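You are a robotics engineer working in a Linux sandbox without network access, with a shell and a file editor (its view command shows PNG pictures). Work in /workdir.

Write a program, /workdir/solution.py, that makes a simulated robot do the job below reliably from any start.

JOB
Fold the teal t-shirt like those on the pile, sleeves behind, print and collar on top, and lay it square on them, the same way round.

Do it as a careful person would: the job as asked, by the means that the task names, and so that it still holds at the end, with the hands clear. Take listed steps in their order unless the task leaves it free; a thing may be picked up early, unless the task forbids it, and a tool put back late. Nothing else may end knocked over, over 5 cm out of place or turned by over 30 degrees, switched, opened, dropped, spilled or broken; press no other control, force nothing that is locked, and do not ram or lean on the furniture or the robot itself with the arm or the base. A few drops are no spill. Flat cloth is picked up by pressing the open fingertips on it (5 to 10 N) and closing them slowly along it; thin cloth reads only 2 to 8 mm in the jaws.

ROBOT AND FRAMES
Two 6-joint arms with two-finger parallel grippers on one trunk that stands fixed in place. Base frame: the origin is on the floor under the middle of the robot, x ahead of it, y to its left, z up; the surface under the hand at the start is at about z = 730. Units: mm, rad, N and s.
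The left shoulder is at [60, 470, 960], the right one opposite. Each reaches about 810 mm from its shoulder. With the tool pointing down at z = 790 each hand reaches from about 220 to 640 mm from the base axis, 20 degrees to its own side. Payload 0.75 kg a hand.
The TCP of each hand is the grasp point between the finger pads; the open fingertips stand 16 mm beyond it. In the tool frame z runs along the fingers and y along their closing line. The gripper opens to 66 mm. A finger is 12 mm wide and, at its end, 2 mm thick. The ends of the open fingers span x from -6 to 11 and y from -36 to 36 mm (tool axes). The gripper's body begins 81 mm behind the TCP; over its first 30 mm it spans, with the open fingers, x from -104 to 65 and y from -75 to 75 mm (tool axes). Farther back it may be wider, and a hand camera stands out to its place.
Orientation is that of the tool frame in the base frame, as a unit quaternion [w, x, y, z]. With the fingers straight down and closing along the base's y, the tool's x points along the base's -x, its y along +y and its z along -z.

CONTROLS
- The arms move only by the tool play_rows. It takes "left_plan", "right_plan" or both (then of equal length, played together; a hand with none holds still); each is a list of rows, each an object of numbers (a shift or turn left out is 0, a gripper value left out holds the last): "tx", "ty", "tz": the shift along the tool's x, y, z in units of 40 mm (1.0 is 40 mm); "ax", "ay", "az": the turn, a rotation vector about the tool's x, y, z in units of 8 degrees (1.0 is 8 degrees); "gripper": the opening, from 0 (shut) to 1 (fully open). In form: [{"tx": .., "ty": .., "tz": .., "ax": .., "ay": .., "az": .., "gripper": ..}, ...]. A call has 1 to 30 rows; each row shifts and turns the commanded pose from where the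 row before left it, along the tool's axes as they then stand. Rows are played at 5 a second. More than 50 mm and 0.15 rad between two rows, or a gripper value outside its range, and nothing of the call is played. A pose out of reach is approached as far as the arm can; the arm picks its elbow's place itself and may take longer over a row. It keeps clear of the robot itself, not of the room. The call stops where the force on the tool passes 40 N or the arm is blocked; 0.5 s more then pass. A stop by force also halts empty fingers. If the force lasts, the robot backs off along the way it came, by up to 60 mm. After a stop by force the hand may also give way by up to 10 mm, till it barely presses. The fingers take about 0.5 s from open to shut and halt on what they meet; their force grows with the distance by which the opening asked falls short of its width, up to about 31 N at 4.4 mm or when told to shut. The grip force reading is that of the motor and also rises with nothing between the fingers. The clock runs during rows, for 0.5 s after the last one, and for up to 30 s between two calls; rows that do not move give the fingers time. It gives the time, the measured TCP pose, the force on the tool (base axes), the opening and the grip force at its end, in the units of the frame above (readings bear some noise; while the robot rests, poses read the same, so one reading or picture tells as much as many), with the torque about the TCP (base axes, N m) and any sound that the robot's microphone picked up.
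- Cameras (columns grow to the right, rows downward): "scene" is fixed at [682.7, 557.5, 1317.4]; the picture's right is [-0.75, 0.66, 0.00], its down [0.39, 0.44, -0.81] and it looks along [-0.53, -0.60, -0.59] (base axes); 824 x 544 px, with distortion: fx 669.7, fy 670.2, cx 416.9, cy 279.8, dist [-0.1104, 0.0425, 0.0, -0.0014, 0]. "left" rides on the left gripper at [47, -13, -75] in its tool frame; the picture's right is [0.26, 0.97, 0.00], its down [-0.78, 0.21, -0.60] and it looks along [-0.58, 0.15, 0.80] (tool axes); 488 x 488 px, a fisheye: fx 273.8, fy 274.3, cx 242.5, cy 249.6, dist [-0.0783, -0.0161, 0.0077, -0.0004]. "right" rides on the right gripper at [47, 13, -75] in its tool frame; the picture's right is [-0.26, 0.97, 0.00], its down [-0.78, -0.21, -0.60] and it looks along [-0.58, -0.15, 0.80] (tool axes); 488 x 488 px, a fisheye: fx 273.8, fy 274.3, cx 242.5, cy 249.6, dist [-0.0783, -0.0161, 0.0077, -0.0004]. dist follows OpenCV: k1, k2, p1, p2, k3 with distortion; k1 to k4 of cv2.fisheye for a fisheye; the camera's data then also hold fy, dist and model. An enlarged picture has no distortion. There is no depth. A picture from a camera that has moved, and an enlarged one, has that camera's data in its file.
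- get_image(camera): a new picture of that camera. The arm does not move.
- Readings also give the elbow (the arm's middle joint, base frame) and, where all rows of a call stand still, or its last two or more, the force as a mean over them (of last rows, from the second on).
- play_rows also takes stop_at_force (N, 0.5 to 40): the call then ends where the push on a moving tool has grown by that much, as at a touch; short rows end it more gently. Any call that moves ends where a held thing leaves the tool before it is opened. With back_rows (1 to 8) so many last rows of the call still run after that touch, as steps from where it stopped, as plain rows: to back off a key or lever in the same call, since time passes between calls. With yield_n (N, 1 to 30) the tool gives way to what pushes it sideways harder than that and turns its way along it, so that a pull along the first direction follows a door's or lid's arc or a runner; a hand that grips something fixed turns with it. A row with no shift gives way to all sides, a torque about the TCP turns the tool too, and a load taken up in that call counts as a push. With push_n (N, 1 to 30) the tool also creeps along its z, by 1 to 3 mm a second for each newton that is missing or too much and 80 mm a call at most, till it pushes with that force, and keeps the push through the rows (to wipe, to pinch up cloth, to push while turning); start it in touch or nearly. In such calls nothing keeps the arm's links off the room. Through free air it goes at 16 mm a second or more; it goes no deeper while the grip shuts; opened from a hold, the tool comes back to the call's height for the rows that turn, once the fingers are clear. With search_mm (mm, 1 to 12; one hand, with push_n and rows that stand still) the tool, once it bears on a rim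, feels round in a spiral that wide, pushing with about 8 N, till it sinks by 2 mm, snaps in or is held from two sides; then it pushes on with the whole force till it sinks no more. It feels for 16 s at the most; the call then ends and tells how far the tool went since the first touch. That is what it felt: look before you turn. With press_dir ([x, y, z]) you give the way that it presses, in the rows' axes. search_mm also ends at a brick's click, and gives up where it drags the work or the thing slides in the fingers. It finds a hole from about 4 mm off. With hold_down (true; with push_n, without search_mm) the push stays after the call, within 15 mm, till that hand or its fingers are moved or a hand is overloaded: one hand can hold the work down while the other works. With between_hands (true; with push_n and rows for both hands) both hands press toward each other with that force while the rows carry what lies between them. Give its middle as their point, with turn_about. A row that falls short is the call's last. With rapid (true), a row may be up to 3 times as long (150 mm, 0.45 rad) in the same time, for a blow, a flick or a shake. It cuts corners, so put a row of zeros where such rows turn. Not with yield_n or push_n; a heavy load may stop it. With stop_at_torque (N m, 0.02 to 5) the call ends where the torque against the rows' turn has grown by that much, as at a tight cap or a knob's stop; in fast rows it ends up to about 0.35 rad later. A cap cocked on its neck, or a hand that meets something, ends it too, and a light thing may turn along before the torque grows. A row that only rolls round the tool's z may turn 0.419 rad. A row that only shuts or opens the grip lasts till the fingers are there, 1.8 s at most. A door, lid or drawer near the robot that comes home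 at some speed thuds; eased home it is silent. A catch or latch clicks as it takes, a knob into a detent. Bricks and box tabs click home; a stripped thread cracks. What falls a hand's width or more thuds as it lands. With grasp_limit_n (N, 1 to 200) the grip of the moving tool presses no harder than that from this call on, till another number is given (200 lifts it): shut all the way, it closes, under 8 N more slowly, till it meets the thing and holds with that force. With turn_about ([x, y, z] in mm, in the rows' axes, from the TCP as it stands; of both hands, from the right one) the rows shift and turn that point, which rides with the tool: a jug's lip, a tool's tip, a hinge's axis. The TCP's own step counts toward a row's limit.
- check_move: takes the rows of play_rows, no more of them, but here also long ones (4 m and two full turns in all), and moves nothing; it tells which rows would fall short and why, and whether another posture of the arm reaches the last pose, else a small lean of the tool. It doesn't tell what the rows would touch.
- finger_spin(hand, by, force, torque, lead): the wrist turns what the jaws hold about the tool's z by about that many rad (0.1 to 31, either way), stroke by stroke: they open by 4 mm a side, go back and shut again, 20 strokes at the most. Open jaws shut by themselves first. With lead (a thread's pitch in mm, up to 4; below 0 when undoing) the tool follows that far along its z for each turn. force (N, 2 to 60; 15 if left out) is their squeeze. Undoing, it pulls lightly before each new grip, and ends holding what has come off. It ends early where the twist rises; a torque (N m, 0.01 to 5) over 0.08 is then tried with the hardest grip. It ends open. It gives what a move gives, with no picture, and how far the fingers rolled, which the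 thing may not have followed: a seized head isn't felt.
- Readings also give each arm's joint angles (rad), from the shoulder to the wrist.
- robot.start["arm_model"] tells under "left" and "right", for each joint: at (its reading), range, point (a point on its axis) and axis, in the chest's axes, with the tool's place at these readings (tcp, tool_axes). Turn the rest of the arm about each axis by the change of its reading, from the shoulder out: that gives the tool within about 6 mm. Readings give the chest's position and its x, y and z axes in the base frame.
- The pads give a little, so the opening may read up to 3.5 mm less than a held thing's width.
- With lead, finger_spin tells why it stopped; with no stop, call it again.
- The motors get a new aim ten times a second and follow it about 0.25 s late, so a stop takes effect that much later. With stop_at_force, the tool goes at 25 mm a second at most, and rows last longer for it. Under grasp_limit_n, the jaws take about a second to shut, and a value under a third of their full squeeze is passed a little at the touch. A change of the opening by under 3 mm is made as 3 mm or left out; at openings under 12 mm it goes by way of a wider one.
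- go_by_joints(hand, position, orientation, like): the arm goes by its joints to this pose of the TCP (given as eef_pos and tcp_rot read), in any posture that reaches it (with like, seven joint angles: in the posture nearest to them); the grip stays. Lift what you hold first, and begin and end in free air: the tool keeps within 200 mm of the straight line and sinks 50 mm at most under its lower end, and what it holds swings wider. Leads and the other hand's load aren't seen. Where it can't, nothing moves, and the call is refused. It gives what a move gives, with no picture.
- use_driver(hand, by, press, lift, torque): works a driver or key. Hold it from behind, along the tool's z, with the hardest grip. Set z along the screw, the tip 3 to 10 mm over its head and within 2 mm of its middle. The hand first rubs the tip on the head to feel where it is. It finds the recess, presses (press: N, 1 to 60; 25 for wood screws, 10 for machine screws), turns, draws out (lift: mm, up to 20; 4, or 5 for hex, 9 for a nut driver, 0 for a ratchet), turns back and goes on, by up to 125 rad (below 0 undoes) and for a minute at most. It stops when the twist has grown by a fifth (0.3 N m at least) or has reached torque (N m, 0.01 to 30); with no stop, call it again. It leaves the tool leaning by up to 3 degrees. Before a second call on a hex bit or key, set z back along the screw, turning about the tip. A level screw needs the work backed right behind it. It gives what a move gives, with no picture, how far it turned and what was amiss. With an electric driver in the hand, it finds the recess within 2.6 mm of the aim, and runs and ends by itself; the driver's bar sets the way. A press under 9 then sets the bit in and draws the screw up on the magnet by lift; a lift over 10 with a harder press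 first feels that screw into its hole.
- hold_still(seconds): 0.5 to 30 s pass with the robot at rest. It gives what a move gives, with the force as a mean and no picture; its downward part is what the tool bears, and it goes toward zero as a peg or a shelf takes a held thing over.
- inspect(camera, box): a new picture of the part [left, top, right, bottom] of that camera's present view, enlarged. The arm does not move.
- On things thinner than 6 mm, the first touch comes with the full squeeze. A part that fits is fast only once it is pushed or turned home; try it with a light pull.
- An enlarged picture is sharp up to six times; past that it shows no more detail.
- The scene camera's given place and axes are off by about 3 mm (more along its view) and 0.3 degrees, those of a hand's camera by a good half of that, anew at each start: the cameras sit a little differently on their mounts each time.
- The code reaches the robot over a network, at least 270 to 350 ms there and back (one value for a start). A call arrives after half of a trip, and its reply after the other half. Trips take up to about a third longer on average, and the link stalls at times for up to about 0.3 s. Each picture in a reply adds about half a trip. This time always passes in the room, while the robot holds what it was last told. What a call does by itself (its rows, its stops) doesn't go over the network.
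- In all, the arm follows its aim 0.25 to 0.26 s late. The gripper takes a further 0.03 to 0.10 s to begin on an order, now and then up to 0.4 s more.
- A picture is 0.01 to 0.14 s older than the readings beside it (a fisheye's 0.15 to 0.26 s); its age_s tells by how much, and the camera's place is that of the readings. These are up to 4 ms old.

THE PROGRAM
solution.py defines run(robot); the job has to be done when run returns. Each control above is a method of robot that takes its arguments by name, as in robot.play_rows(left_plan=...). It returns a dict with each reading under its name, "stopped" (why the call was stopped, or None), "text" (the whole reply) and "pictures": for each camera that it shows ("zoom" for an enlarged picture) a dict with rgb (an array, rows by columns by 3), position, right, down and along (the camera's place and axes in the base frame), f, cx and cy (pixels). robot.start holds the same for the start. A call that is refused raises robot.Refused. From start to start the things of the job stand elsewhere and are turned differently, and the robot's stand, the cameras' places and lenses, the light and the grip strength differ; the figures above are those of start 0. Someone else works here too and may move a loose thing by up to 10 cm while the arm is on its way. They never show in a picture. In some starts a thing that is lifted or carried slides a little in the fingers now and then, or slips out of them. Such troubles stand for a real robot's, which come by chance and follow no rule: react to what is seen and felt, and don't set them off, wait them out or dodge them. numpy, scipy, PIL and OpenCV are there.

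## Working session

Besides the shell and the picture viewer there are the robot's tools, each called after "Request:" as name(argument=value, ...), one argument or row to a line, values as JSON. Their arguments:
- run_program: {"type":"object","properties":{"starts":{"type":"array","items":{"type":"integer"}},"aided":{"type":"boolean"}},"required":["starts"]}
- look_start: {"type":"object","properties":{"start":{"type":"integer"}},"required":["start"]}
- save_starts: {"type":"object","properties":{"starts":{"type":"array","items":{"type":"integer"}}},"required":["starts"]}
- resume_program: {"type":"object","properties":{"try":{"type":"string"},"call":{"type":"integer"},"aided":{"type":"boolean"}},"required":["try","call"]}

Start 0 reads:
t: 0.0
left_eef_pos: [386.0, 362.4, 977.2]
left_tcp_rot: [-0.005, 0.001, 1.0, 0.002]
left_ft_force: [-0.8, 0.2, -0.5]
left_torque: [-0.01, 0.01, 0.0]
left_gripper_width: 65.9
left_grip_force: 0.1
left_joint angles: [0.319, -0.007, 0.0, 1.861, 0.0, 1.3, 0.318]
left_elbow: [115.1, 452.1, 1260.0]
right_eef_pos: [280.7, -70.3, 936.3]
right_tcp_rot: [-0.004, -0.001, 1.0, -0.006]
right_ft_force: [0.1, 1.2, -0.3]
right_torque: [-0.01, -0.06, 0.0]
right_gripper_width: 65.9
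right_grip_force: 0.1
right_joint angles: [1.066, 0.393, 0.0, 1.442, 0.0, 1.321, 1.065]
right_elbow: [142.1, -320.9, 1214.1]
chest position: [0.0, 0.1, 960.0]
chest axes: [[1.0, 0.0, 0.0], [0.0, 1.0, 0.0], [0.0, 0.0, 1.0]]
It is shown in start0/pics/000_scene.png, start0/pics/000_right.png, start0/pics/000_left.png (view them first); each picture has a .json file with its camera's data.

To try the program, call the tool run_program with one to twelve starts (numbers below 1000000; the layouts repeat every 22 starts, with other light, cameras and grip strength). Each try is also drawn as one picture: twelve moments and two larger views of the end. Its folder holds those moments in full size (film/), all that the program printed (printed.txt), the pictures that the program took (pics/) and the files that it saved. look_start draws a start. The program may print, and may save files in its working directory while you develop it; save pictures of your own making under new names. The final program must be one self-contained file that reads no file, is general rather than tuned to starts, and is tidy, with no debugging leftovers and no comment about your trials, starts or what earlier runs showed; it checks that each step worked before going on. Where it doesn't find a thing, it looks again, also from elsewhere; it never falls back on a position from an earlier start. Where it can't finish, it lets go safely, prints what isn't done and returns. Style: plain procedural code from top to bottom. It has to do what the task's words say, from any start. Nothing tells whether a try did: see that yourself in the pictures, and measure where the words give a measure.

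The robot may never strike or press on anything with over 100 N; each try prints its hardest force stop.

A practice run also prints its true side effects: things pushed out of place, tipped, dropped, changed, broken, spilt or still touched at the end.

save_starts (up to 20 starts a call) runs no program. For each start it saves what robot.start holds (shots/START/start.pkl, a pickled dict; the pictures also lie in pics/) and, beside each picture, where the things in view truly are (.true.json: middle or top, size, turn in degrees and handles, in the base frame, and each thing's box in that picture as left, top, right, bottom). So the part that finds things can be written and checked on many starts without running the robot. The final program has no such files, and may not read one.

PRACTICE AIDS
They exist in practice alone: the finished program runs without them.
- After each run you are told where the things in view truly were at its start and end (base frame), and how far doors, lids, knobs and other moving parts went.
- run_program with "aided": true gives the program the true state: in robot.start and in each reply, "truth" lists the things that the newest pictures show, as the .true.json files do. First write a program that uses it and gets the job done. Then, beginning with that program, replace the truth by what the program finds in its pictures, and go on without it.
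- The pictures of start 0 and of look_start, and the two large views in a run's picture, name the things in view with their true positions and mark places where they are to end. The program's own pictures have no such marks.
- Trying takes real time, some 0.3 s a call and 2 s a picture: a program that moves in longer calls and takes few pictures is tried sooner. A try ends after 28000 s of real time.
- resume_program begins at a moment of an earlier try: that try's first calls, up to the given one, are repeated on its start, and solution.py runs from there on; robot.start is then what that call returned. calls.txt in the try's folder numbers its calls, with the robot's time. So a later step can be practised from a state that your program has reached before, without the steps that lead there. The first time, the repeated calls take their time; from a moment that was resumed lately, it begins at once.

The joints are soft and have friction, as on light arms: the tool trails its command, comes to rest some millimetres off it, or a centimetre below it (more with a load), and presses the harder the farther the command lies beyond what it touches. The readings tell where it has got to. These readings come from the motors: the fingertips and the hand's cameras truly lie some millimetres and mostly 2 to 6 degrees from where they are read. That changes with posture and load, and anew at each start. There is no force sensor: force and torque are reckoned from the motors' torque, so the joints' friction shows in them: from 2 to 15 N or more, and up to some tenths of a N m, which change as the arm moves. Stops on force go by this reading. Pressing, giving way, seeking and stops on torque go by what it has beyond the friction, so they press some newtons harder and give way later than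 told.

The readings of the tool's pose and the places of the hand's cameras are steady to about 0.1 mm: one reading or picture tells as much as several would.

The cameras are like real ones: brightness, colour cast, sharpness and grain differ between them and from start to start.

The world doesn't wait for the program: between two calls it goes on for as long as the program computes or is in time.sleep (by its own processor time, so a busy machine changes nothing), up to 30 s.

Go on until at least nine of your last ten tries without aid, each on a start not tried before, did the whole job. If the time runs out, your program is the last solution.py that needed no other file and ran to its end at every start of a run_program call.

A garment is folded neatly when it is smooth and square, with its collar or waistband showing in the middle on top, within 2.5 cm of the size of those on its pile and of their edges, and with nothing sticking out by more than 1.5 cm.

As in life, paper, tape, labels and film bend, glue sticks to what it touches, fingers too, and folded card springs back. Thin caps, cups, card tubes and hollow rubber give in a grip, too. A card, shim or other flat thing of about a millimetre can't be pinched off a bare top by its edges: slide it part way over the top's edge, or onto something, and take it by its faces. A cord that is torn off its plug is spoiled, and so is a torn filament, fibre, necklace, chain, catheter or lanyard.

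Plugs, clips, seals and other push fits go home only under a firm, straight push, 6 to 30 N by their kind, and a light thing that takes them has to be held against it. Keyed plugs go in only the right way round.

```bash
cd /workdir; ls -laR . | head -50; cat start0/pics/*.json; nproc; free -g; python3 -c "import cv2, numpy, scipy; print(cv2.__version__, numpy.__version__, scipy.__version__)"
```

```text
.:
total 16
drwxr-xr-x  4 agent agent 4096 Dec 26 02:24 .
drwxr-xr-x 22 root  root  4096 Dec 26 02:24 ..
drwxr-xr-x  2 agent agent 4096 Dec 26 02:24 pics
drwxr-xr-x  3 agent agent 4096 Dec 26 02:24 start0

./pics:
total 8
drwxr-xr-x 2 agent agent 4096 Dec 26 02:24 .
drwxr-xr-x 4 agent agent 4096 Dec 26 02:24 ..

./start0:
total 12
drwxr-xr-x 3 agent agent 4096 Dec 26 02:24 .
drwxr-xr-x 4 agent agent 4096 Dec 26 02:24 ..
drwxr-xr-x 2 agent agent 4096 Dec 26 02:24 pics

./start0/pics:
total 1172
drwxr-xr-x 2 agent agent   4096 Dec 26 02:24 .
drwxr-xr-x 3 agent agent   4096 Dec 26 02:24 ..
-rw-r--r-- 1 agent agent    274 Jan  1  1970 000_left.json
-rw-r--r-- 1 agent agent 331621 Jan  1  1970 000_left.png
-rw-r--r-- 1 agent agent    275 Jan  1  1970 000_right.json
-rw-r--r-- 1 agent agent 269934 Jan  1  1970 000_right.png
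-rw-r--r-- 1 agent agent    271 Jan  1  1970 000_scene.json
-rw-r--r-- 1 agent agent 576889 Jan  1  1970 000_scene.png
{"position": [339.1, 349.0, 1052.7], "right": [-0.2559, 0.9667, 0.0061], "down": [0.7831, 0.2036, 0.5877], "along": [0.5669, 0.1552, -0.8091], "f": 273.8, "cx": 242.5, "cy": 249.6, "fy": 274.3, "dist": [-0.0783, -0.0161, 0.0077, -0.0004], "model": "fisheye", "age_s": 0.176}{"position": [233.2, -57.2, 1011.8], "right": [0.2536, 0.9672, -0.0153], "down": [0.7819, -0.1956, 0.5919], "along": [0.5695, -0.162, -0.8058], "f": 273.8, "cx": 242.5, "cy": 249.6, "fy": 274.3, "dist": [-0.0783, -0.0161, 0.0077, -0.0004], "model": "fisheye", "age_s": 0.182}{"position": [682.7, 557.5, 1317.4], "right": [-0.7499, 0.6616, 0.0], "down": [0.3911, 0.4433, -0.8065], "along": [-0.5336, -0.6048, -0.5912], "f": 669.7, "cx": 416.9, "cy": 279.8, "fy": 670.2, "dist": [-0.1104, 0.0425, 0.0, -0.0014, 0], "model": "radial", "age_s": 0.05}2
               total        used        free      shared  buff/cache   available
Mem:               3           0           3           0           0           3
Swap:              0           0           0
4.12.0 2.3.5 1.16.1
```

View /workdir/start0/pics/000_scene.png

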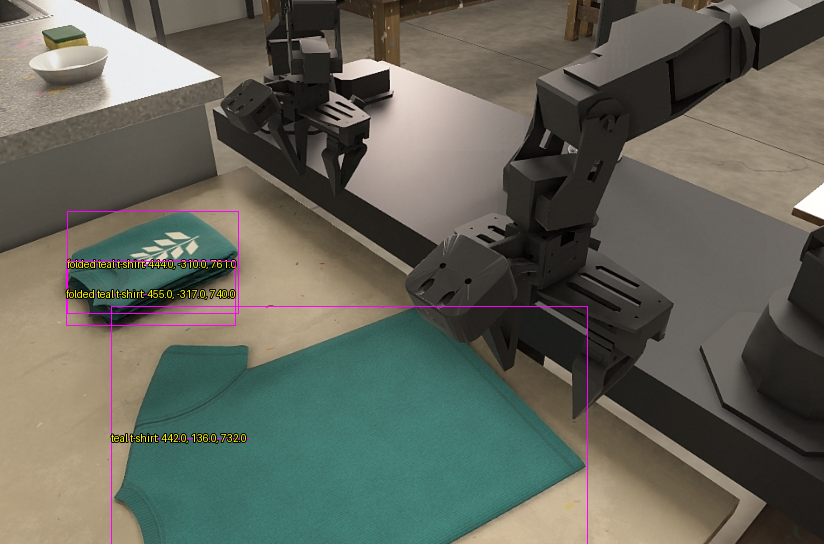

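View /workdir/start0/pics/000_right.png

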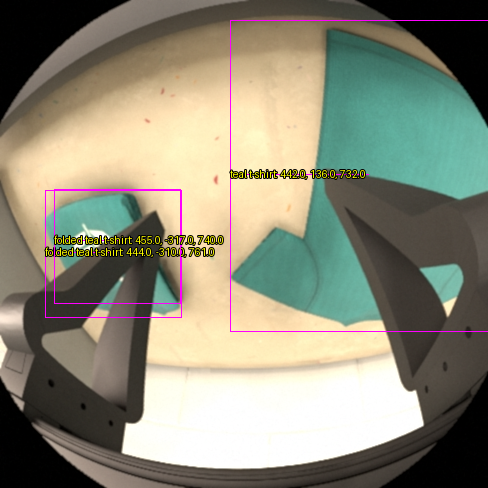

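View /workdir/start0/pics/000_left.png

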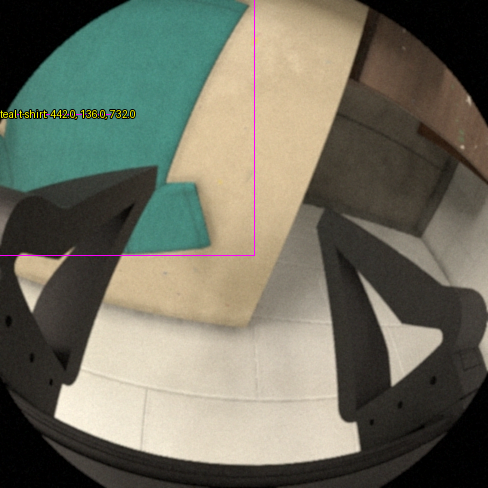

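Request:
save_starts(
  starts=[0,1,2,3,4,5,6,7,8,9,10,11,12,13,14,15,16,17,18,19],
)

```text
shots/0: start.pkl, pics/000_scene.true.json, pics/000_right.true.json, pics/000_left.true.json
shots/1: start.pkl, pics/000_scene.true.json, pics/000_right.true.json, pics/000_left.true.json
shots/2: start.pkl, pics/000_scene.true.json, pics/000_right.true.json, pics/000_left.true.json
shots/3: start.pkl, pics/000_scene.true.json, pics/000_right.true.json, pics/000_left.true.json
shots/4: start.pkl, pics/000_scene.true.json, pics/000_right.true.json, pics/000_left.true.json
shots/5: start.pkl, pics/000_scene.true.json, pics/000_right.true.json, pics/000_left.true.json
shots/6: start.pkl, pics/000_scene.true.json, pics/000_right.true.json, pics/000_left.true.json
shots/7: start.pkl, pics/000_scene.true.json, pics/000_right.true.json, pics/000_left.true.json
shots/8: start.pkl, pics/000_scene.true.json, pics/000_right.true.json, pics/000_left.true.json
shots/9: start.pkl, pics/000_scene.true.json, pics/000_right.true.json, pics/000_left.true.json
shots/10: start.pkl, pics/000_scene.true.json, pics/000_right.true.json, pics/000_left.true.json
shots/11: start.pkl, pics/000_scene.true.json, pics/000_right.true.json, pics/000_left.true.json
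shots/12: start.pkl, pics/000_scene.true.json, pics/000_right.true.json, pics/000_left.true.json
shots/13: start.pkl, pics/000_scene.true.json, pics/000_right.true.json, pics/000_left.true.json
shots/14: start.pkl, pics/000_scene.true.json, pics/000_right.true.json, pics/000_left.true.json
shots/15: start.pkl, pics/000_scene.true.json, pics/000_right.true.json, pics/000_left.true.json
shots/16: start.pkl, pics/000_scene.true.json, pics/000_right.true.json, pics/000_left.true.json
shots/17: start.pkl, pics/000_scene.true.json, pics/000_right.true.json, pics/000_left.true.json
shots/18: start.pkl, pics/000_scene.true.json, pics/000_right.true.json, pics/000_left.true.json
shots/19: start.pkl, pics/000_scene.true.json, pics/000_right.true.json, pics/000_left.true.json
```

Request:
save_starts(
  starts=[20,21],
)

```text
shots/20: start.pkl, pics/000_scene.true.json, pics/000_right.true.json, pics/000_left.true.json
shots/21: start.pkl, pics/000_scene.true.json, pics/000_right.true.json, pics/000_left.true.json
```

Request:
look_start(
  start=1,
)

```text
t: 0.0
left_eef_pos: [415.0, 314.2, 987.2]
left_tcp_rot: [-0.006, 0.001, 1.0, 0.003]
left_ft_force: [0.3, -0.2, 0.4]
left_torque: [0.01, 0.02, 0.01]
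left_gripper_width: 66.1
left_grip_force: 0.1
left_joint angles: [0.414, 0.126, 0.0, 1.656, 0.0, 1.372, 0.41]
left_elbow: [149.2, 430.9, 1249.9]
right_eef_pos: [348.7, -56.7, 971.8]
right_tcp_rot: [-0.004, -0.001, 1.0, -0.006]
right_ft_force: [0.1, -0.5, 0.5]
right_torque: [-0.03, 0.0, 0.0]
right_gripper_width: 66.1
right_grip_force: 0.0
right_joint angles: [0.96, 0.55, 0.0, 1.063, 0.002, 1.545, 0.958]
right_elbow: [178.9, -300.2, 1184.8]
chest position: [0.2, 0.1, 960.1]
chest axes: [[1.0, 0.0, 0.0], [0.0, 1.0, 0.0], [0.0, 0.0, 1.0]]
pictures: runs/003_start1/pics/000_scene.png, runs/003_start1/pics/000_right.png, runs/003_start1/pics/000_left.png
```

```bash
cd /workdir; cat shots/0/pics/000_scene.true.json; echo; cat shots/1/pics/000_scene.true.json; echo; python3 -c "
import pickle
d=pickle.load(open('shots/0/start.pkl','rb'))
for k,v in d.items():
    if k=='pictures':
        for c,p in v.items(): print(c,{a:(b if a!='rgb' else b.shape) for a,b in p.items()})
    else: print(k,repr(v))
"
python3 -c "
import json
for s in range(22):
    d=json.load(open(f'shots/{s}/pics/000_scene.true.json'))
    print(s, json.dumps(d)[:900])
"
python3 -c "
import cv2,numpy as np
for k in range(2):
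    ims=[cv2.resize(cv2.imread(f'shots/{s}/pics/000_scene.png'),(618,408)) if s<22 else np.zeros((408,618,3),np.uint8) for s in range(k*12,k*12+12)]
    for i,im in enumerate(ims): cv2.putText(im,str(k*12+i),(5,25),0,0.9,(0,0,255),2)
    cv2.imwrite(f'pics/m{k}.png',np.vstack([np.hstack(ims[r*3:r*3+3]) for r in range(4)]))
"
```

```text
{"time_s": 0.0, "things": [{"name": "teal t-shirt", "centre": [442.0, 136.0, 732.0], "corners": [[244.0, 341.0, 732.0], [184.0, 13.0, 732.0], [510.0, -133.0, 733.0], [600.0, 364.0, 733.0]], "top_z": 739.0, "own_corners": [[184.0, 13.0, 732.0], [244.0, 341.0, 732.0], [600.0, 364.0, 733.0], [510.0, -133.0, 733.0]], "lies_open": 1.0, "neck": [642.0, 100.0, 732.0], "box": [111, 306, 587, 569]}, {"name": "folded teal t-shirt", "centre": [444.0, -310.0, 761.0], "size": [189.0, 229.0, 21.0], "yaw": -88.0, "tilt": 0, "foot_top_z": [751.0, 772.0], "box": [67, 211, 238, 313]}, {"name": "folded teal t-shirt", "centre": [455.0, -317.0, 740.0], "size": [189.0, 229.0, 21.0], "yaw": -91.0, "tilt": 0, "foot_top_z": [728.0, 752.0], "box": [66, 261, 235, 325]}]}
{"time_s": 0.0, "things": [{"name": "teal t-shirt", "centre": [442.0, 139.0, 732.0], "corners": [[504.0, 409.0, 733.0], [182.0, 257.0, 732.0], [248.0, -70.0, 732.0], [604.0, -85.0, 733.0]], "top_z": 739.0, "own_corners": [[248.0, -70.0, 732.0], [182.0, 257.0, 732.0], [504.0, 409.0, 733.0], [604.0, -85.0, 733.0]], "lies_open": 1.0, "neck": [641.0, 179.0, 732.0], "box": [162, 269, 604, 569]}, {"name": "folded teal t-shirt", "centre": [386.0, -346.0, 761.0], "size": [189.0, 229.0, 21.0], "yaw": -75.0, "tilt": 0, "foot_top_z": [751.0, 772.0], "box": [603, 230, 772, 347]}, {"name": "folded teal t-shirt", "centre": [400.0, -345.0, 740.0], "size": [189.0, 229.0, 21.0], "yaw": -78.0, "tilt": 0, "foot_top_z":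 [728.0, 752.0], "box": [599, 268, 724, 353]}]}
stopped None
text 't: 0.0\nleft_eef_pos: [386.0, 362.4, 977.2]\nleft_tcp_rot: [-0.005, 0.001, 1.0, 0.002]\nleft_ft_force: [-0.8, 0.2, -0.5]\nleft_torque: [-0.01, 0.01, 0.0]\nleft_gripper_width: 65.9\nleft_grip_force: 0.1\nleft_joint angles: [0.319, -0.007, 0.0, 1.861, 0.0, 1.3, 0.318]\nleft_elbow: [115.1, 452.1, 1260.0]\nright_eef_pos: [280.7, -70.3, 936.3]\nright_tcp_rot: [-0.004, -0.001, 1.0, -0.006]\nright_ft_force: [0.1, 1.2, -0.3]\nright_torque: [-0.01, -0.06, 0.0]\nright_gripper_width: 65.9\nright_grip_force: 0.1\nright_joint angles: [1.066, 0.393, 0.0, 1.442, 0.0, 1.321, 1.065]\nright_elbow: [142.1, -320.9, 1214.1]\nchest position: [0.0, 0.1, 960.0]\nchest axes: [[1.0, 0.0, 0.0], [0.0, 1.0, 0.0], [0.0, 0.0, 1.0]]'
t 0.0
left_eef_pos [386.0, 362.4, 977.2]
left_tcp_rot [-0.005, 0.001, 1.0, 0.002]
left_ft_force [-0.8, 0.2, -0.5]
left_torque [-0.01, 0.01, 0.0]
left_gripper_width 65.9
left_grip_force 0.1
left_joint angles [0.319, -0.007, 0.0, 1.861, 0.0, 1.3, 0.318]
left_elbow [115.1, 452.1, 1260.0]
right_eef_pos [280.7, -70.3, 936.3]
right_tcp_rot [-0.004, -0.001, 1.0, -0.006]
right_ft_force [0.1, 1.2, -0.3]
right_torque [-0.01, -0.06, 0.0]
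right_gripper_width 65.9
right_grip_force 0.1
right_joint angles [1.066, 0.393, 0.0, 1.442, 0.0, 1.321, 1.065]
right_elbow [142.1, -320.9, 1214.1]
chest position [0.0, 0.1, 960.0]
chest axes [[1.0, 0.0, 0.0], [0.0, 1.0, 0.0], [0.0, 0.0, 1.0]]
scene {'position': array([ 682.7,  557.5, 1317.4]), 'right': array([-0.7499,  0.6616,  0.    ]), 'down': array([ 0.3911,  0.4433, -0.8065]), 'along': array([-0.5336, -0.6048, -0.5912]), 'f': 669.7, 'cx': 416.9, 'cy': 279.8, 'fy': 670.2, 'dist': array([-0.1104,  0.0425,  0.    , -0.0014,  0.    ]), 'model': 'radial', 'age_s': 0.05, 'rgb': (544, 824, 3)}
right {'position': array([ 233.2,  -57.2, 1011.8]), 'right': array([ 0.2536,  0.9672, -0.0153]), 'down': array([ 0.7819, -0.1956,  0.5919]), 'along': array([ 0.5695, -0.162 , -0.8058]), 'f': 273.8, 'cx': 242.5, 'cy': 249.6, 'fy': 274.3, 'dist': array([-0.0783, -0.0161,  0.0077, -0.0004]), 'model': 'fisheye', 'age_s': 0.182, 'rgb': (488, 488, 3)}
left {'position': array([ 339.1,  349. , 1052.7]), 'right': array([-0.2559,  0.9667,  0.0061]), 'down': array([0.7831, 0.2036, 0.5877]), 'along': array([ 0.5669,  0.1552, -0.8091]), 'f': 273.8, 'cx': 242.5, 'cy': 249.6, 'fy': 274.3, 'dist': array([-0.0783, -0.0161,  0.0077, -0.0004]), 'model': 'fisheye', 'age_s': 0.176, 'rgb': (488, 488, 3)}
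arm_model {'left': {'at': [0.31957, -0.00716, 0.0, 1.86035, -0.00052, 1.29957, 0.3173], 'range': [[-3.05433, 3.05433], [-1.81514, 1.22173], [0.0, 0.0], [0.03491, 3.10669], [-3.05433, 3.05433], [-1.8326, 2.19911], [-3.05433, 3.05433]], 'point': [[60.0, 470.0, -48.1], [60.0, 470.0, 0.0], [60.0, 470.0, 0.0], [114.5, 452.0, 300.4], [296.9, 391.6, 244.7], [388.0, 361.5, 216.8], [386.9, 361.9, 112.1]], 'axis': [[0.0, 0.0, -1.0], [0.3141, 0.9494, 0.0], [0.0, 0.0, 0.0], [0.3141, 0.9494, 0.0], [-0.9118, 0.3017, 0.2787], [0.3142, 0.9493, 0.0005], [0.0105, -0.004, 0.9999]], 'slides': [False, False, False, False, False, False, False], 'tcp': [386.0, 362.3, 17.1], 'tool_axes': [[-1.0, 0.0016, 0.0097], [0.0017, 1.0, 0.0039], [-0.0097, 0.004, -0.9999]]}, 'right': {'at': [1.0664, 0.39305, 0.0, 1.44164, 0.00087, 1.32139, 1.0643], 'range': [[-3.05433, 3.05433], [-1.81514, 1.22173], [0.0, 0.0], [0.03491, 3.10669], [-3.05433, 3.05433], [-1.8326, 2.19911], [-3.05433, 3.05433]], 'point': [[60.0, -470.0, -48.0], [60.0, -470.0, 0.0], [60.0, -470.0, 0.0], [142.1, -321.2, 254.3], [235.4, -152.2, 202.1], [282.1, -67.7, 176.0], [281.3, -69.0, 71.3]], 'axis': [[0.0, 0.0, 1.0], [-0.8755, 0.4833, 0.0], [0.0, 0.0, 0.0], [-0.8755, 0.4833, 0.0], [0.4665, 0.8452, -0.2609], [-0.8754, 0.4835, 0.0008], [-0.0078, -0.0123, -0.9999]], 'slides': [False, False, False, False, False, False, False], 'tcp': [280.6, -70.2, -23.7], 'tool_axes': [[-1.0, -0.0011, 0.007], [-0.0011, 0.9999, -0.0123], [-0.007, -0.0123, -0.9999]]}}
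0 {"time_s": 0.0, "things": [{"name": "teal t-shirt", "centre": [442.0, 136.0, 732.0], "corners": [[244.0, 341.0, 732.0], [184.0, 13.0, 732.0], [510.0, -133.0, 733.0], [600.0, 364.0, 733.0]], "top_z": 739.0, "own_corners": [[184.0, 13.0, 732.0], [244.0, 341.0, 732.0], [600.0, 364.0, 733.0], [510.0, -133.0, 733.0]], "lies_open": 1.0, "neck": [642.0, 100.0, 732.0], "box": [111, 306, 587, 569]}, {"name": "folded teal t-shirt", "centre": [444.0, -310.0, 761.0], "size": [189.0, 229.0, 21.0], "yaw": -88.0, "tilt": 0, "foot_top_z": [751.0, 772.0], "box": [67, 211, 238, 313]}, {"name": "folded teal t-shirt", "centre": [455.0, -317.0, 740.0], "size": [189.0, 229.0, 21.0], "yaw": -91.0, "tilt": 0, "foot_top_z": [728.0, 752.0], "box": [66, 261, 235, 325]}]}
1 {"time_s": 0.0, "things": [{"name": "teal t-shirt", "centre": [442.0, 139.0, 732.0], "corners": [[504.0, 409.0, 733.0], [182.0, 257.0, 732.0], [248.0, -70.0, 732.0], [604.0, -85.0, 733.0]], "top_z": 739.0, "own_corners": [[248.0, -70.0, 732.0], [182.0, 257.0, 732.0], [504.0, 409.0, 733.0], [604.0, -85.0, 733.0]], "lies_open": 1.0, "neck": [641.0, 179.0, 732.0], "box": [162, 269, 604, 569]}, {"name": "folded teal t-shirt", "centre": [386.0, -346.0, 761.0], "size": [189.0, 229.0, 21.0], "yaw": -75.0, "tilt": 0, "foot_top_z": [751.0, 772.0], "box": [603, 230, 772, 347]}, {"name": "folded teal t-shirt", "centre": [400.0, -345.0, 740.0], "size": [189.0, 229.0, 21.0], "yaw": -78.0, "tilt": 0, "foot_top_z": [728.0, 752.0], "box": [599, 268, 724, 353]}]}
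2 {"time_s": 0.0, "things": [{"name": "teal t-shirt", "centre": [415.0, 166.0, 732.0], "corners": [[523.0, 422.0, 733.0], [179.0, 326.0, 732.0], [188.0, -7.0, 732.0], [537.0, -83.0, 733.0]], "top_z": 738.0, "own_corners": [[188.0, -7.0, 732.0], [179.0, 326.0, 732.0], [523.0, 422.0, 733.0], [537.0, -83.0, 733.0]], "lies_open": 1.0, "neck": [618.0, 172.0, 732.0], "box": [128, 310, 546, 570]}, {"name": "folded teal t-shirt", "centre": [310.0, -302.0, 761.0], "size": [189.0, 229.0, 21.0], "yaw": -85.0, "tilt": 0, "foot_top_z": [751.0, 772.0], "box": [422, 222, 556, 280]}, {"name": "folded teal t-shirt", "centre": [324.0, -307.0, 740.0], "size": [189.0, 229.0, 21.0], "yaw": -88.0, "tilt": 0, "foot_top_z": [728.0, 752.0], "box": [419, 240, 549, 290]}]}
3 {"time_s": 0.0, "things": [{"name": "teal t-shirt", "centre": [459.0, 137.0, 732.0], "corners": [[254.0, 335.0, 732.0], [206.0, 5.0, 732.0], [537.0, -129.0, 733.0], [609.0, 371.0, 733.0]], "top_z": 739.0, "own_corners": [[206.0, 5.0, 732.0], [254.0, 335.0, 732.0], [609.0, 371.0, 733.0], [537.0, -129.0, 733.0]], "lies_open": 1.0, "neck": [660.0, 108.0, 732.0], "box": [249, 278, 716, 570]}]}
4 {"time_s": 0.0, "things": [{"name": "teal t-shirt", "centre": [499.0, 109.0, 732.0], "corners": [[575.0, 376.0, 733.0], [245.0, 239.0, 732.0], [295.0, -90.0, 732.0], [650.0, -123.0, 733.0]], "top_z": 738.0, "own_corners": [[295.0, -90.0, 732.0], [245.0, 239.0, 732.0], [575.0, 376.0, 733.0], [650.0, -123.0, 733.0]], "lies_open": 1.0, "neck": [700.0, 139.0, 732.0], "box": [168, 265, 565, 570]}, {"name": "folded teal t-shirt", "centre": [479.0, -287.0, 761.0], "size": [189.0, 229.0, 21.0], "yaw": -88.0, "tilt": 0, "foot_top_z": [751.0, 772.0], "box": [488, 221, 651, 322]}, {"name": "folded teal t-shirt", "centre": [490.0, -294.0, 740.0], "size":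 [189.0, 229.0, 21.0], "yaw": -91.0, "tilt": 0, "foot_top_z": [728.0, 752.0], "box": [487, 261, 647, 329]}]}
5 {"time_s": 0.0, "things": [{"name": "teal t-shirt", "centre": [450.0, 81.0, 732.0], "corners": [[246.0, 281.0, 732.0], [196.0, -49.0, 732.0], [525.0, -186.0, 733.0], [602.0, 313.0, 733.0]], "top_z": 738.0, "own_corners": [[196.0, -49.0, 732.0], [246.0, 281.0, 732.0], [602.0, 313.0, 733.0], [525.0, -186.0, 733.0]], "lies_open": 1.0, "neck": [651.0, 50.0, 732.0], "box": [178, 258, 634, 568]}, {"name": "folded teal t-shirt", "centre": [332.0, -309.0, 761.0], "size": [189.0, 229.0, 21.0], "yaw": -104.0, "tilt": 0, "foot_top_z": [751.0, 772.0], "box": [-16, 396, 87, 565]}, {"name": "folded teal t-shirt", "centre": [339.0, -321.0, 740.0], "size": [189.0, 229.0, 21.0], "yaw": -107.0, "tilt": 0, "foot_top_z": [728.0, 752.0], "box": [77, 414, 92, 535]}]}
6 {"time_s": 0.0, "things": [{"name": "teal t-shirt", "centre": [485.0, 154.0, 732.0], "corners": [[313.0, 382.0, 732.0], [214.0, 64.0, 732.0], [519.0, -121.0, 733.0], [670.0, 361.0, 733.0]], "top_z": 738.0, "own_corners": [[214.0, 64.0, 732.0], [313.0, 382.0, 732.0], [670.0, 361.0, 733.0], [519.0, -121.0, 733.0]], "lies_open": 1.0, "neck": [678.0, 94.0, 732.0], "box": [313, 293, 750, 571]}, {"name": "folded teal t-shirt", "centre": [320.0, -328.0, 761.0], "size": [189.0, 229.0, 21.0], "yaw": -83.0, "tilt": 0, "foot_top_z": [751.0, 772.0]}, {"name": "folded teal t-shirt", "centre": [333.0, -330.0, 740.0], "size": [189.0, 229.0, 21.0], "yaw": -85.0, "tilt": 0, "foot_top_z": [728.0, 752.0]}]}
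7 {"time_s": 0.0, "things": [{"name": "teal t-shirt", "centre": [437.0, 138.0, 732.0], "corners": [[210.0, 310.0, 732.0], [201.0, -23.0, 732.0], [545.0, -117.0, 733.0], [559.0, 387.0, 733.0]], "top_z": 739.0, "own_corners": [[201.0, -23.0, 732.0], [210.0, 310.0, 732.0], [559.0, 387.0, 733.0], [545.0, -117.0, 733.0]], "lies_open": 1.0, "neck": [640.0, 133.0, 732.0], "box": [174, 270, 643, 568]}, {"name": "folded teal t-shirt", "centre": [404.0, -375.0, 761.0], "size": [189.0, 229.0, 21.0], "yaw": -82.0, "tilt": 0, "foot_top_z": [751.0, 772.0], "box": [68, 146, 246, 273]}, {"name": "folded teal t-shirt", "centre": [418.0, -377.0, 740.0], "size": [189.0, 229.0, 21.0], "yaw": -85.0, "tilt": 0, "foot_top_z": [728.0, 752.0], "box": [68, 197, 243, 284]}]}
8 {"time_s": 0.0, "things": [{"name": "teal t-shirt", "centre": [465.0, 134.0, 732.0], "corners": [[520.0, 406.0, 733.0], [202.0, 244.0, 732.0], [277.0, -80.0, 732.0], [634.0, -85.0, 733.0]], "top_z": 738.0, "own_corners": [[277.0, -80.0, 732.0], [202.0, 244.0, 732.0], [520.0, 406.0, 733.0], [634.0, -85.0, 733.0]], "lies_open": 1.0, "neck": [662.0, 180.0, 732.0], "box": [113, 288, 572, 570]}, {"name": "folded teal t-shirt", "centre": [506.0, -344.0, 761.0], "size": [189.0, 229.0, 21.0], "yaw": -119.0, "tilt": 0, "foot_top_z": [751.0, 772.0], "box": [522, 226, 661, 302]}, {"name": "folded teal t-shirt", "centre": [510.0, -351.0, 740.0], "size": [189.0, 229.0, 21.0], "yaw": -121.0, "tilt": 0, "foot_top_z": [728.0, 752.0], "box": [525, 241, 659, 309]}]}
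9 {"time_s": 0.0, "things": [{"name": "teal t-shirt", "centre": [475.0, 129.0, 732.0], "corners": [[556.0, 394.0, 733.0], [224.0, 264.0, 732.0], [267.0, -67.0, 732.0], [622.0, -106.0, 733.0]], "top_z": 738.0, "own_corners": [[267.0, -67.0, 732.0], [224.0, 264.0, 732.0], [556.0, 394.0, 733.0], [622.0, -106.0, 733.0]], "lies_open": 1.0, "neck": [676.0, 155.0, 732.0], "box": [103, 276, 570, 570]}, {"name": "folded teal t-shirt", "centre": [436.0, -325.0, 761.0], "size": [189.0, 229.0, 21.0], "yaw": -78.0, "tilt": 0, "foot_top_z": [751.0, 772.0], "box": [539, 227, 712, 342]}, {"name": "folded teal t-shirt", "centre": [450.0, -324.0, 740.0], "size": [189.0, 229.0, 21.0], "yaw": -81.0, "tilt": 0, "foot_top_z": [728.0, 752.0], "box": [536, 266, 706, 349]}]}
10 {"time_s": 0.0, "things": [{"name": "teal t-shirt", "centre": [472.0, 117.0, 732.0], "corners": [[527.0, 389.0, 733.0], [209.0, 228.0, 732.0], [283.0, -97.0, 732.0], [640.0, -103.0, 733.0]], "top_z": 739.0, "own_corners": [[283.0, -97.0, 732.0], [209.0, 228.0, 732.0], [527.0, 389.0, 733.0], [640.0, -103.0, 733.0]], "lies_open": 1.0, "neck": [670.0, 163.0, 732.0], "box": [210, 255, 589, 569]}, {"name": "folded teal t-shirt", "centre": [468.0, -322.0, 761.0], "size": [189.0, 229.0, 21.0], "yaw": -71.0, "tilt": 0, "foot_top_z": [751.0, 772.0], "box": [525, 200, 678, 297]}, {"name": "folded teal t-shirt", "centre": [481.0, -323.0, 740.0], "size": [189.0, 229.0, 21.0], "yaw": -74.0, "tilt": 0, "foot_top_z": [728.0, 752.0], "box": [522, 241, 644, 305]}]}
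11 {"time_s": 0.0, "things": [{"name": "teal t-shirt", "centre": [501.0, 135.0, 732.0], "corners": [[296.0, 334.0, 732.0], [248.0, 4.0, 732.0], [577.0, -131.0, 732.0], [652.0, 368.0, 733.0]], "top_z": 739.0, "own_corners": [[248.0, 4.0, 732.0], [296.0, 334.0, 732.0], [652.0, 368.0, 733.0], [577.0, -131.0, 732.0]], "lies_open": 1.0, "neck": [702.0, 105.0, 732.0], "box": [68, 280, 513, 571]}, {"name": "folded teal t-shirt", "centre": [501.0, -345.0, 761.0], "size": [189.0, 229.0, 21.0], "yaw": -88.0, "tilt": 0, "foot_top_z": [751.0, 772.0], "box": [311, 183, 444, 237]}, {"name": "folded teal t-shirt", "centre": [512.0, -352.0, 740.0], "size": [189.0, 229.0, 21.0], "yaw": -91.0, "tilt": 0, "foot_top_z": [728.0, 752.0], "box": [309, 202, 439, 247]}]}
12 {"time_s": 0.0, "things": [{"name": "teal t-shirt", "centre": [456.0, 154.0, 732.0], "corners": [[534.0, 420.0, 733.0], [203.0, 286.0, 732.0], [250.0, -44.0, 732.0], [605.0, -80.0, 733.0]], "top_z": 739.0, "own_corners": [[250.0, -44.0, 732.0], [203.0, 286.0, 732.0], [534.0, 420.0, 733.0], [605.0, -80.0, 733.0]], "lies_open": 1.0, "neck": [657.0, 182.0, 732.0], "box": [137, 255, 565, 570]}, {"name": "folded teal t-shirt", "centre": [384.0, -312.0, 761.0], "size": [189.0, 229.0, 21.0], "yaw": -115.0, "tilt": 0, "foot_top_z": [751.0, 772.0], "box": [541, 201, 700, 309]}, {"name": "folded teal t-shirt", "centre": [389.0, -318.0, 740.0], "size": [189.0, 229.0, 21.0], "yaw": -118.0, "tilt": 0, "foot_top_z": [728.0, 752.0], "box": [542, 227, 696, 314]}]}
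13 {"time_s": 0.0, "things": [{"name": "teal t-shirt", "centre": [452.0, 151.0, 732.0], "corners": [[536.0, 415.0, 733.0], [202.0, 289.0, 732.0], [242.0, -42.0, 732.0], [596.0, -86.0, 733.0]], "top_z": 738.0, "own_corners": [[242.0, -42.0, 732.0], [202.0, 289.0, 732.0], [536.0, 415.0, 733.0], [596.0, -86.0, 733.0]], "lies_open": 1.0, "neck": [653.0, 175.0, 732.0], "box": [141, 269, 578, 570]}, {"name": "folded teal t-shirt", "centre": [436.0, -301.0, 761.0], "size": [189.0, 229.0, 21.0], "yaw": -75.0, "tilt": 0, "foot_top_z": [751.0, 772.0], "box": [81, 155, 260, 289]}, {"name": "folded teal t-shirt", "centre": [449.0, -300.0, 740.0], "size": [189.0, 229.0, 21.0], "yaw": -77.0, "tilt": 0, "foot_top_z": [728.0, 752.0], "box": [82, 207, 257, 299]}]}
14 {"time_s": 0.0, "things": [{"name": "teal t-shirt", "centre": [450.0, 186.0, 732.0], "corners": [[525.0, 453.0, 733.0], [196.0, 315.0, 732.0], [246.0, -14.0, 732.0], [602.0, -46.0, 733.0]], "top_z": 738.0, "own_corners": [[246.0, -14.0, 732.0], [196.0, 315.0, 732.0], [525.0, 453.0, 733.0], [602.0, -46.0, 733.0]], "lies_open": 1.0, "neck": [651.0, 217.0, 732.0], "box": [125, 300, 537, 570]}, {"name": "folded teal t-shirt", "centre": [411.0, -331.0, 761.0], "size": [189.0, 229.0, 21.0], "yaw": -69.0, "tilt": 0, "foot_top_z": [751.0, 772.0], "box": [347, 179, 481, 240]}, {"name": "folded teal t-shirt", "centre": [424.0, -333.0, 740.0], "size": [189.0, 229.0, 21.0], "yaw": -71.0, "tilt": 0, "foot_top_z": [728.0, 752.0], "box": [344, 206, 475, 248]}]}
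15 {"time_s": 0.0, "things": [{"name": "teal t-shirt", "centre": [456.0, 175.0, 732.0], "corners": [[577.0, 425.0, 733.0], [228.0, 347.0, 732.0], [221.0, 14.0, 732.0], [565.0, -80.0, 733.0]], "top_z": 738.0, "own_corners": [[221.0, 14.0, 732.0], [228.0, 347.0, 732.0], [577.0, 425.0, 733.0], [565.0, -80.0, 733.0]], "lies_open": 1.0, "neck": [659.0, 170.0, 732.0], "box": [173, 275, 562, 570]}, {"name": "folded teal t-shirt", "centre": [395.0, -294.0, 761.0], "size": [189.0, 229.0, 21.0], "yaw": -100.0, "tilt": 0, "foot_top_z": [751.0, 772.0], "box": [549, 221, 715, 332]}, {"name": "folded teal t-shirt", "centre": [403.0, -309.0, 740.0], "size": [189.0, 229.0, 21.0], "yaw": -102.0, "tilt": 0, "foot_top_z": [728.0, 752.0], "box": [548, 253, 710, 337]}]}
16 {"time_s": 0.0, "things": [{"name": "teal t-shirt", "centre": [458.0, 129.0, 732.0], "corners": [[275.0, 348.0, 732.0], [192.0, 26.0, 732.0], [506.0, -144.0, 733.0], [632.0, 345.0, 733.0]], "top_z": 738.0, "own_corners": [[192.0, 26.0, 732.0], [275.0, 348.0, 732.0], [632.0, 345.0, 733.0], [506.0, -144.0, 733.0]], "lies_open": 1.0, "neck": [654.0, 79.0, 732.0], "box": [264, 312, 524, 444]}, {"name": "folded teal t-shirt", "centre": [359.0, -337.0, 761.0], "size": [189.0, 229.0, 21.0], "yaw": -58.0, "tilt": 0, "foot_top_z": [751.0, 772.0], "box": [566, 286, 680, 338]}, {"name": "folded teal t-shirt", "centre": [371.0, -342.0, 740.0], "size": [189.0, 229.0, 21.0], "yaw": -61.0, "tilt": 0, "foot_top_z": [728.0, 752.0], "box": [563, 299, 647, 344]}]}
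17 {"time_s": 0.0, "things": [{"name": "teal t-shirt", "centre": [521.0, 149.0, 732.0], "corners": [[308.0, 339.0, 732.0], [273.0, 8.0, 732.0], [609.0, -114.0, 733.0], [662.0, 388.0, 733.0]], "top_z": 738.0, "own_corners": [[273.0, 8.0, 732.0], [308.0, 339.0, 732.0], [662.0, 388.0, 733.0], [609.0, -114.0, 733.0]], "lies_open": 1.0, "neck": [723.0, 128.0, 732.0], "box": [81, 282, 535, 570]}]}
18 {"time_s": 0.0, "things": [{"name": "teal t-shirt", "centre": [481.0, 158.0, 732.0], "corners": [[589.0, 413.0, 733.0], [245.0, 319.0, 732.0], [254.0, -14.0, 732.0], [603.0, -91.0, 733.0]], "top_z": 738.0, "own_corners": [[254.0, -14.0, 732.0], [245.0, 319.0, 732.0], [589.0, 413.0, 733.0], [603.0, -91.0, 733.0]], "lies_open": 1.0, "neck": [684.0, 163.0, 732.0], "box": [110, 277, 566, 570]}, {"name": "folded teal t-shirt", "centre": [417.0, -379.0, 761.0], "size": [189.0, 229.0, 21.0], "yaw": -78.0, "tilt": 0, "foot_top_z": [751.0, 772.0], "box": [29, 130, 202, 258]}]}
19 {"time_s": 0.0, "things": [{"name": "teal t-shirt", "centre": [472.0, 106.0, 732.0], "corners": [[557.0, 370.0, 733.0], [223.0, 244.0, 732.0], [262.0, -87.0, 732.0], [616.0, -132.0, 733.0]], "top_z": 738.0, "own_corners": [[262.0, -87.0, 732.0], [223.0, 244.0, 732.0], [557.0, 370.0, 733.0], [616.0, -132.0, 733.0]], "lies_open": 1.0, "neck": [673.0, 129.0, 732.0], "box": [147, 289, 514, 559]}, {"name": "folded teal t-shirt", "centre": [434.0, -321.0, 761.0], "size": [189.0, 229.0, 21.0], "yaw": -74.0, "tilt": 0, "foot_top_z": [751.0, 772.0], "box": [381, 213, 508, 268]}, {"name": "folded teal t-shirt", "centre": [447.0, -320.0, 740.0], "size": [189.0, 229.0, 21.0], "yaw": -76.0, "tilt": 0, "foot_top_z": [728.0, 752.0], "box": [377, 233, 502, 277]}]}
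20 {"time_s": 0.0, "things": [{"name": "teal t-shirt", "centre": [438.0, 57.0, 732.0], "corners": [[552.0, 310.0, 733.0], [206.0, 222.0, 732.0], [207.0, -111.0, 732.0], [553.0, -194.0, 733.0]], "top_z": 738.0, "own_corners": [[207.0, -111.0, 732.0], [206.0, 222.0, 732.0], [552.0, 310.0, 733.0], [553.0, -194.0, 733.0]], "lies_open": 1.0, "neck": [641.0, 58.0, 732.0], "box": [149, 297, 546, 570]}, {"name": "folded teal t-shirt", "centre": [347.0, -303.0, 761.0], "size": [189.0, 229.0, 21.0], "yaw": -74.0, "tilt": 0, "foot_top_z": [751.0, 772.0], "box": [225, 195, 376, 293]}, {"name": "folded teal t-shirt", "centre": [360.0, -302.0, 740.0], "size": [189.0, 229.0, 21.0], "yaw": -77.0, "tilt": 0, "foot_top_z": [728.0, 752.0], "box": [223, 243, 371, 303]}]}
21 {"time_s": 0.0, "things": [{"name": "teal t-shirt", "centre": [498.0, 131.0, 732.0], "corners": [[604.0, 387.0, 733.0], [261.0, 290.0, 732.0], [273.0, -43.0, 732.0], [622.0, -117.0, 733.0]], "top_z": 738.0, "own_corners": [[273.0, -43.0, 732.0], [261.0, 290.0, 732.0], [604.0, 387.0, 733.0], [622.0, -117.0, 733.0]], "lies_open": 1.0, "neck": [701.0, 138.0, 732.0], "box": [341, 291, 736, 571]}]}
```

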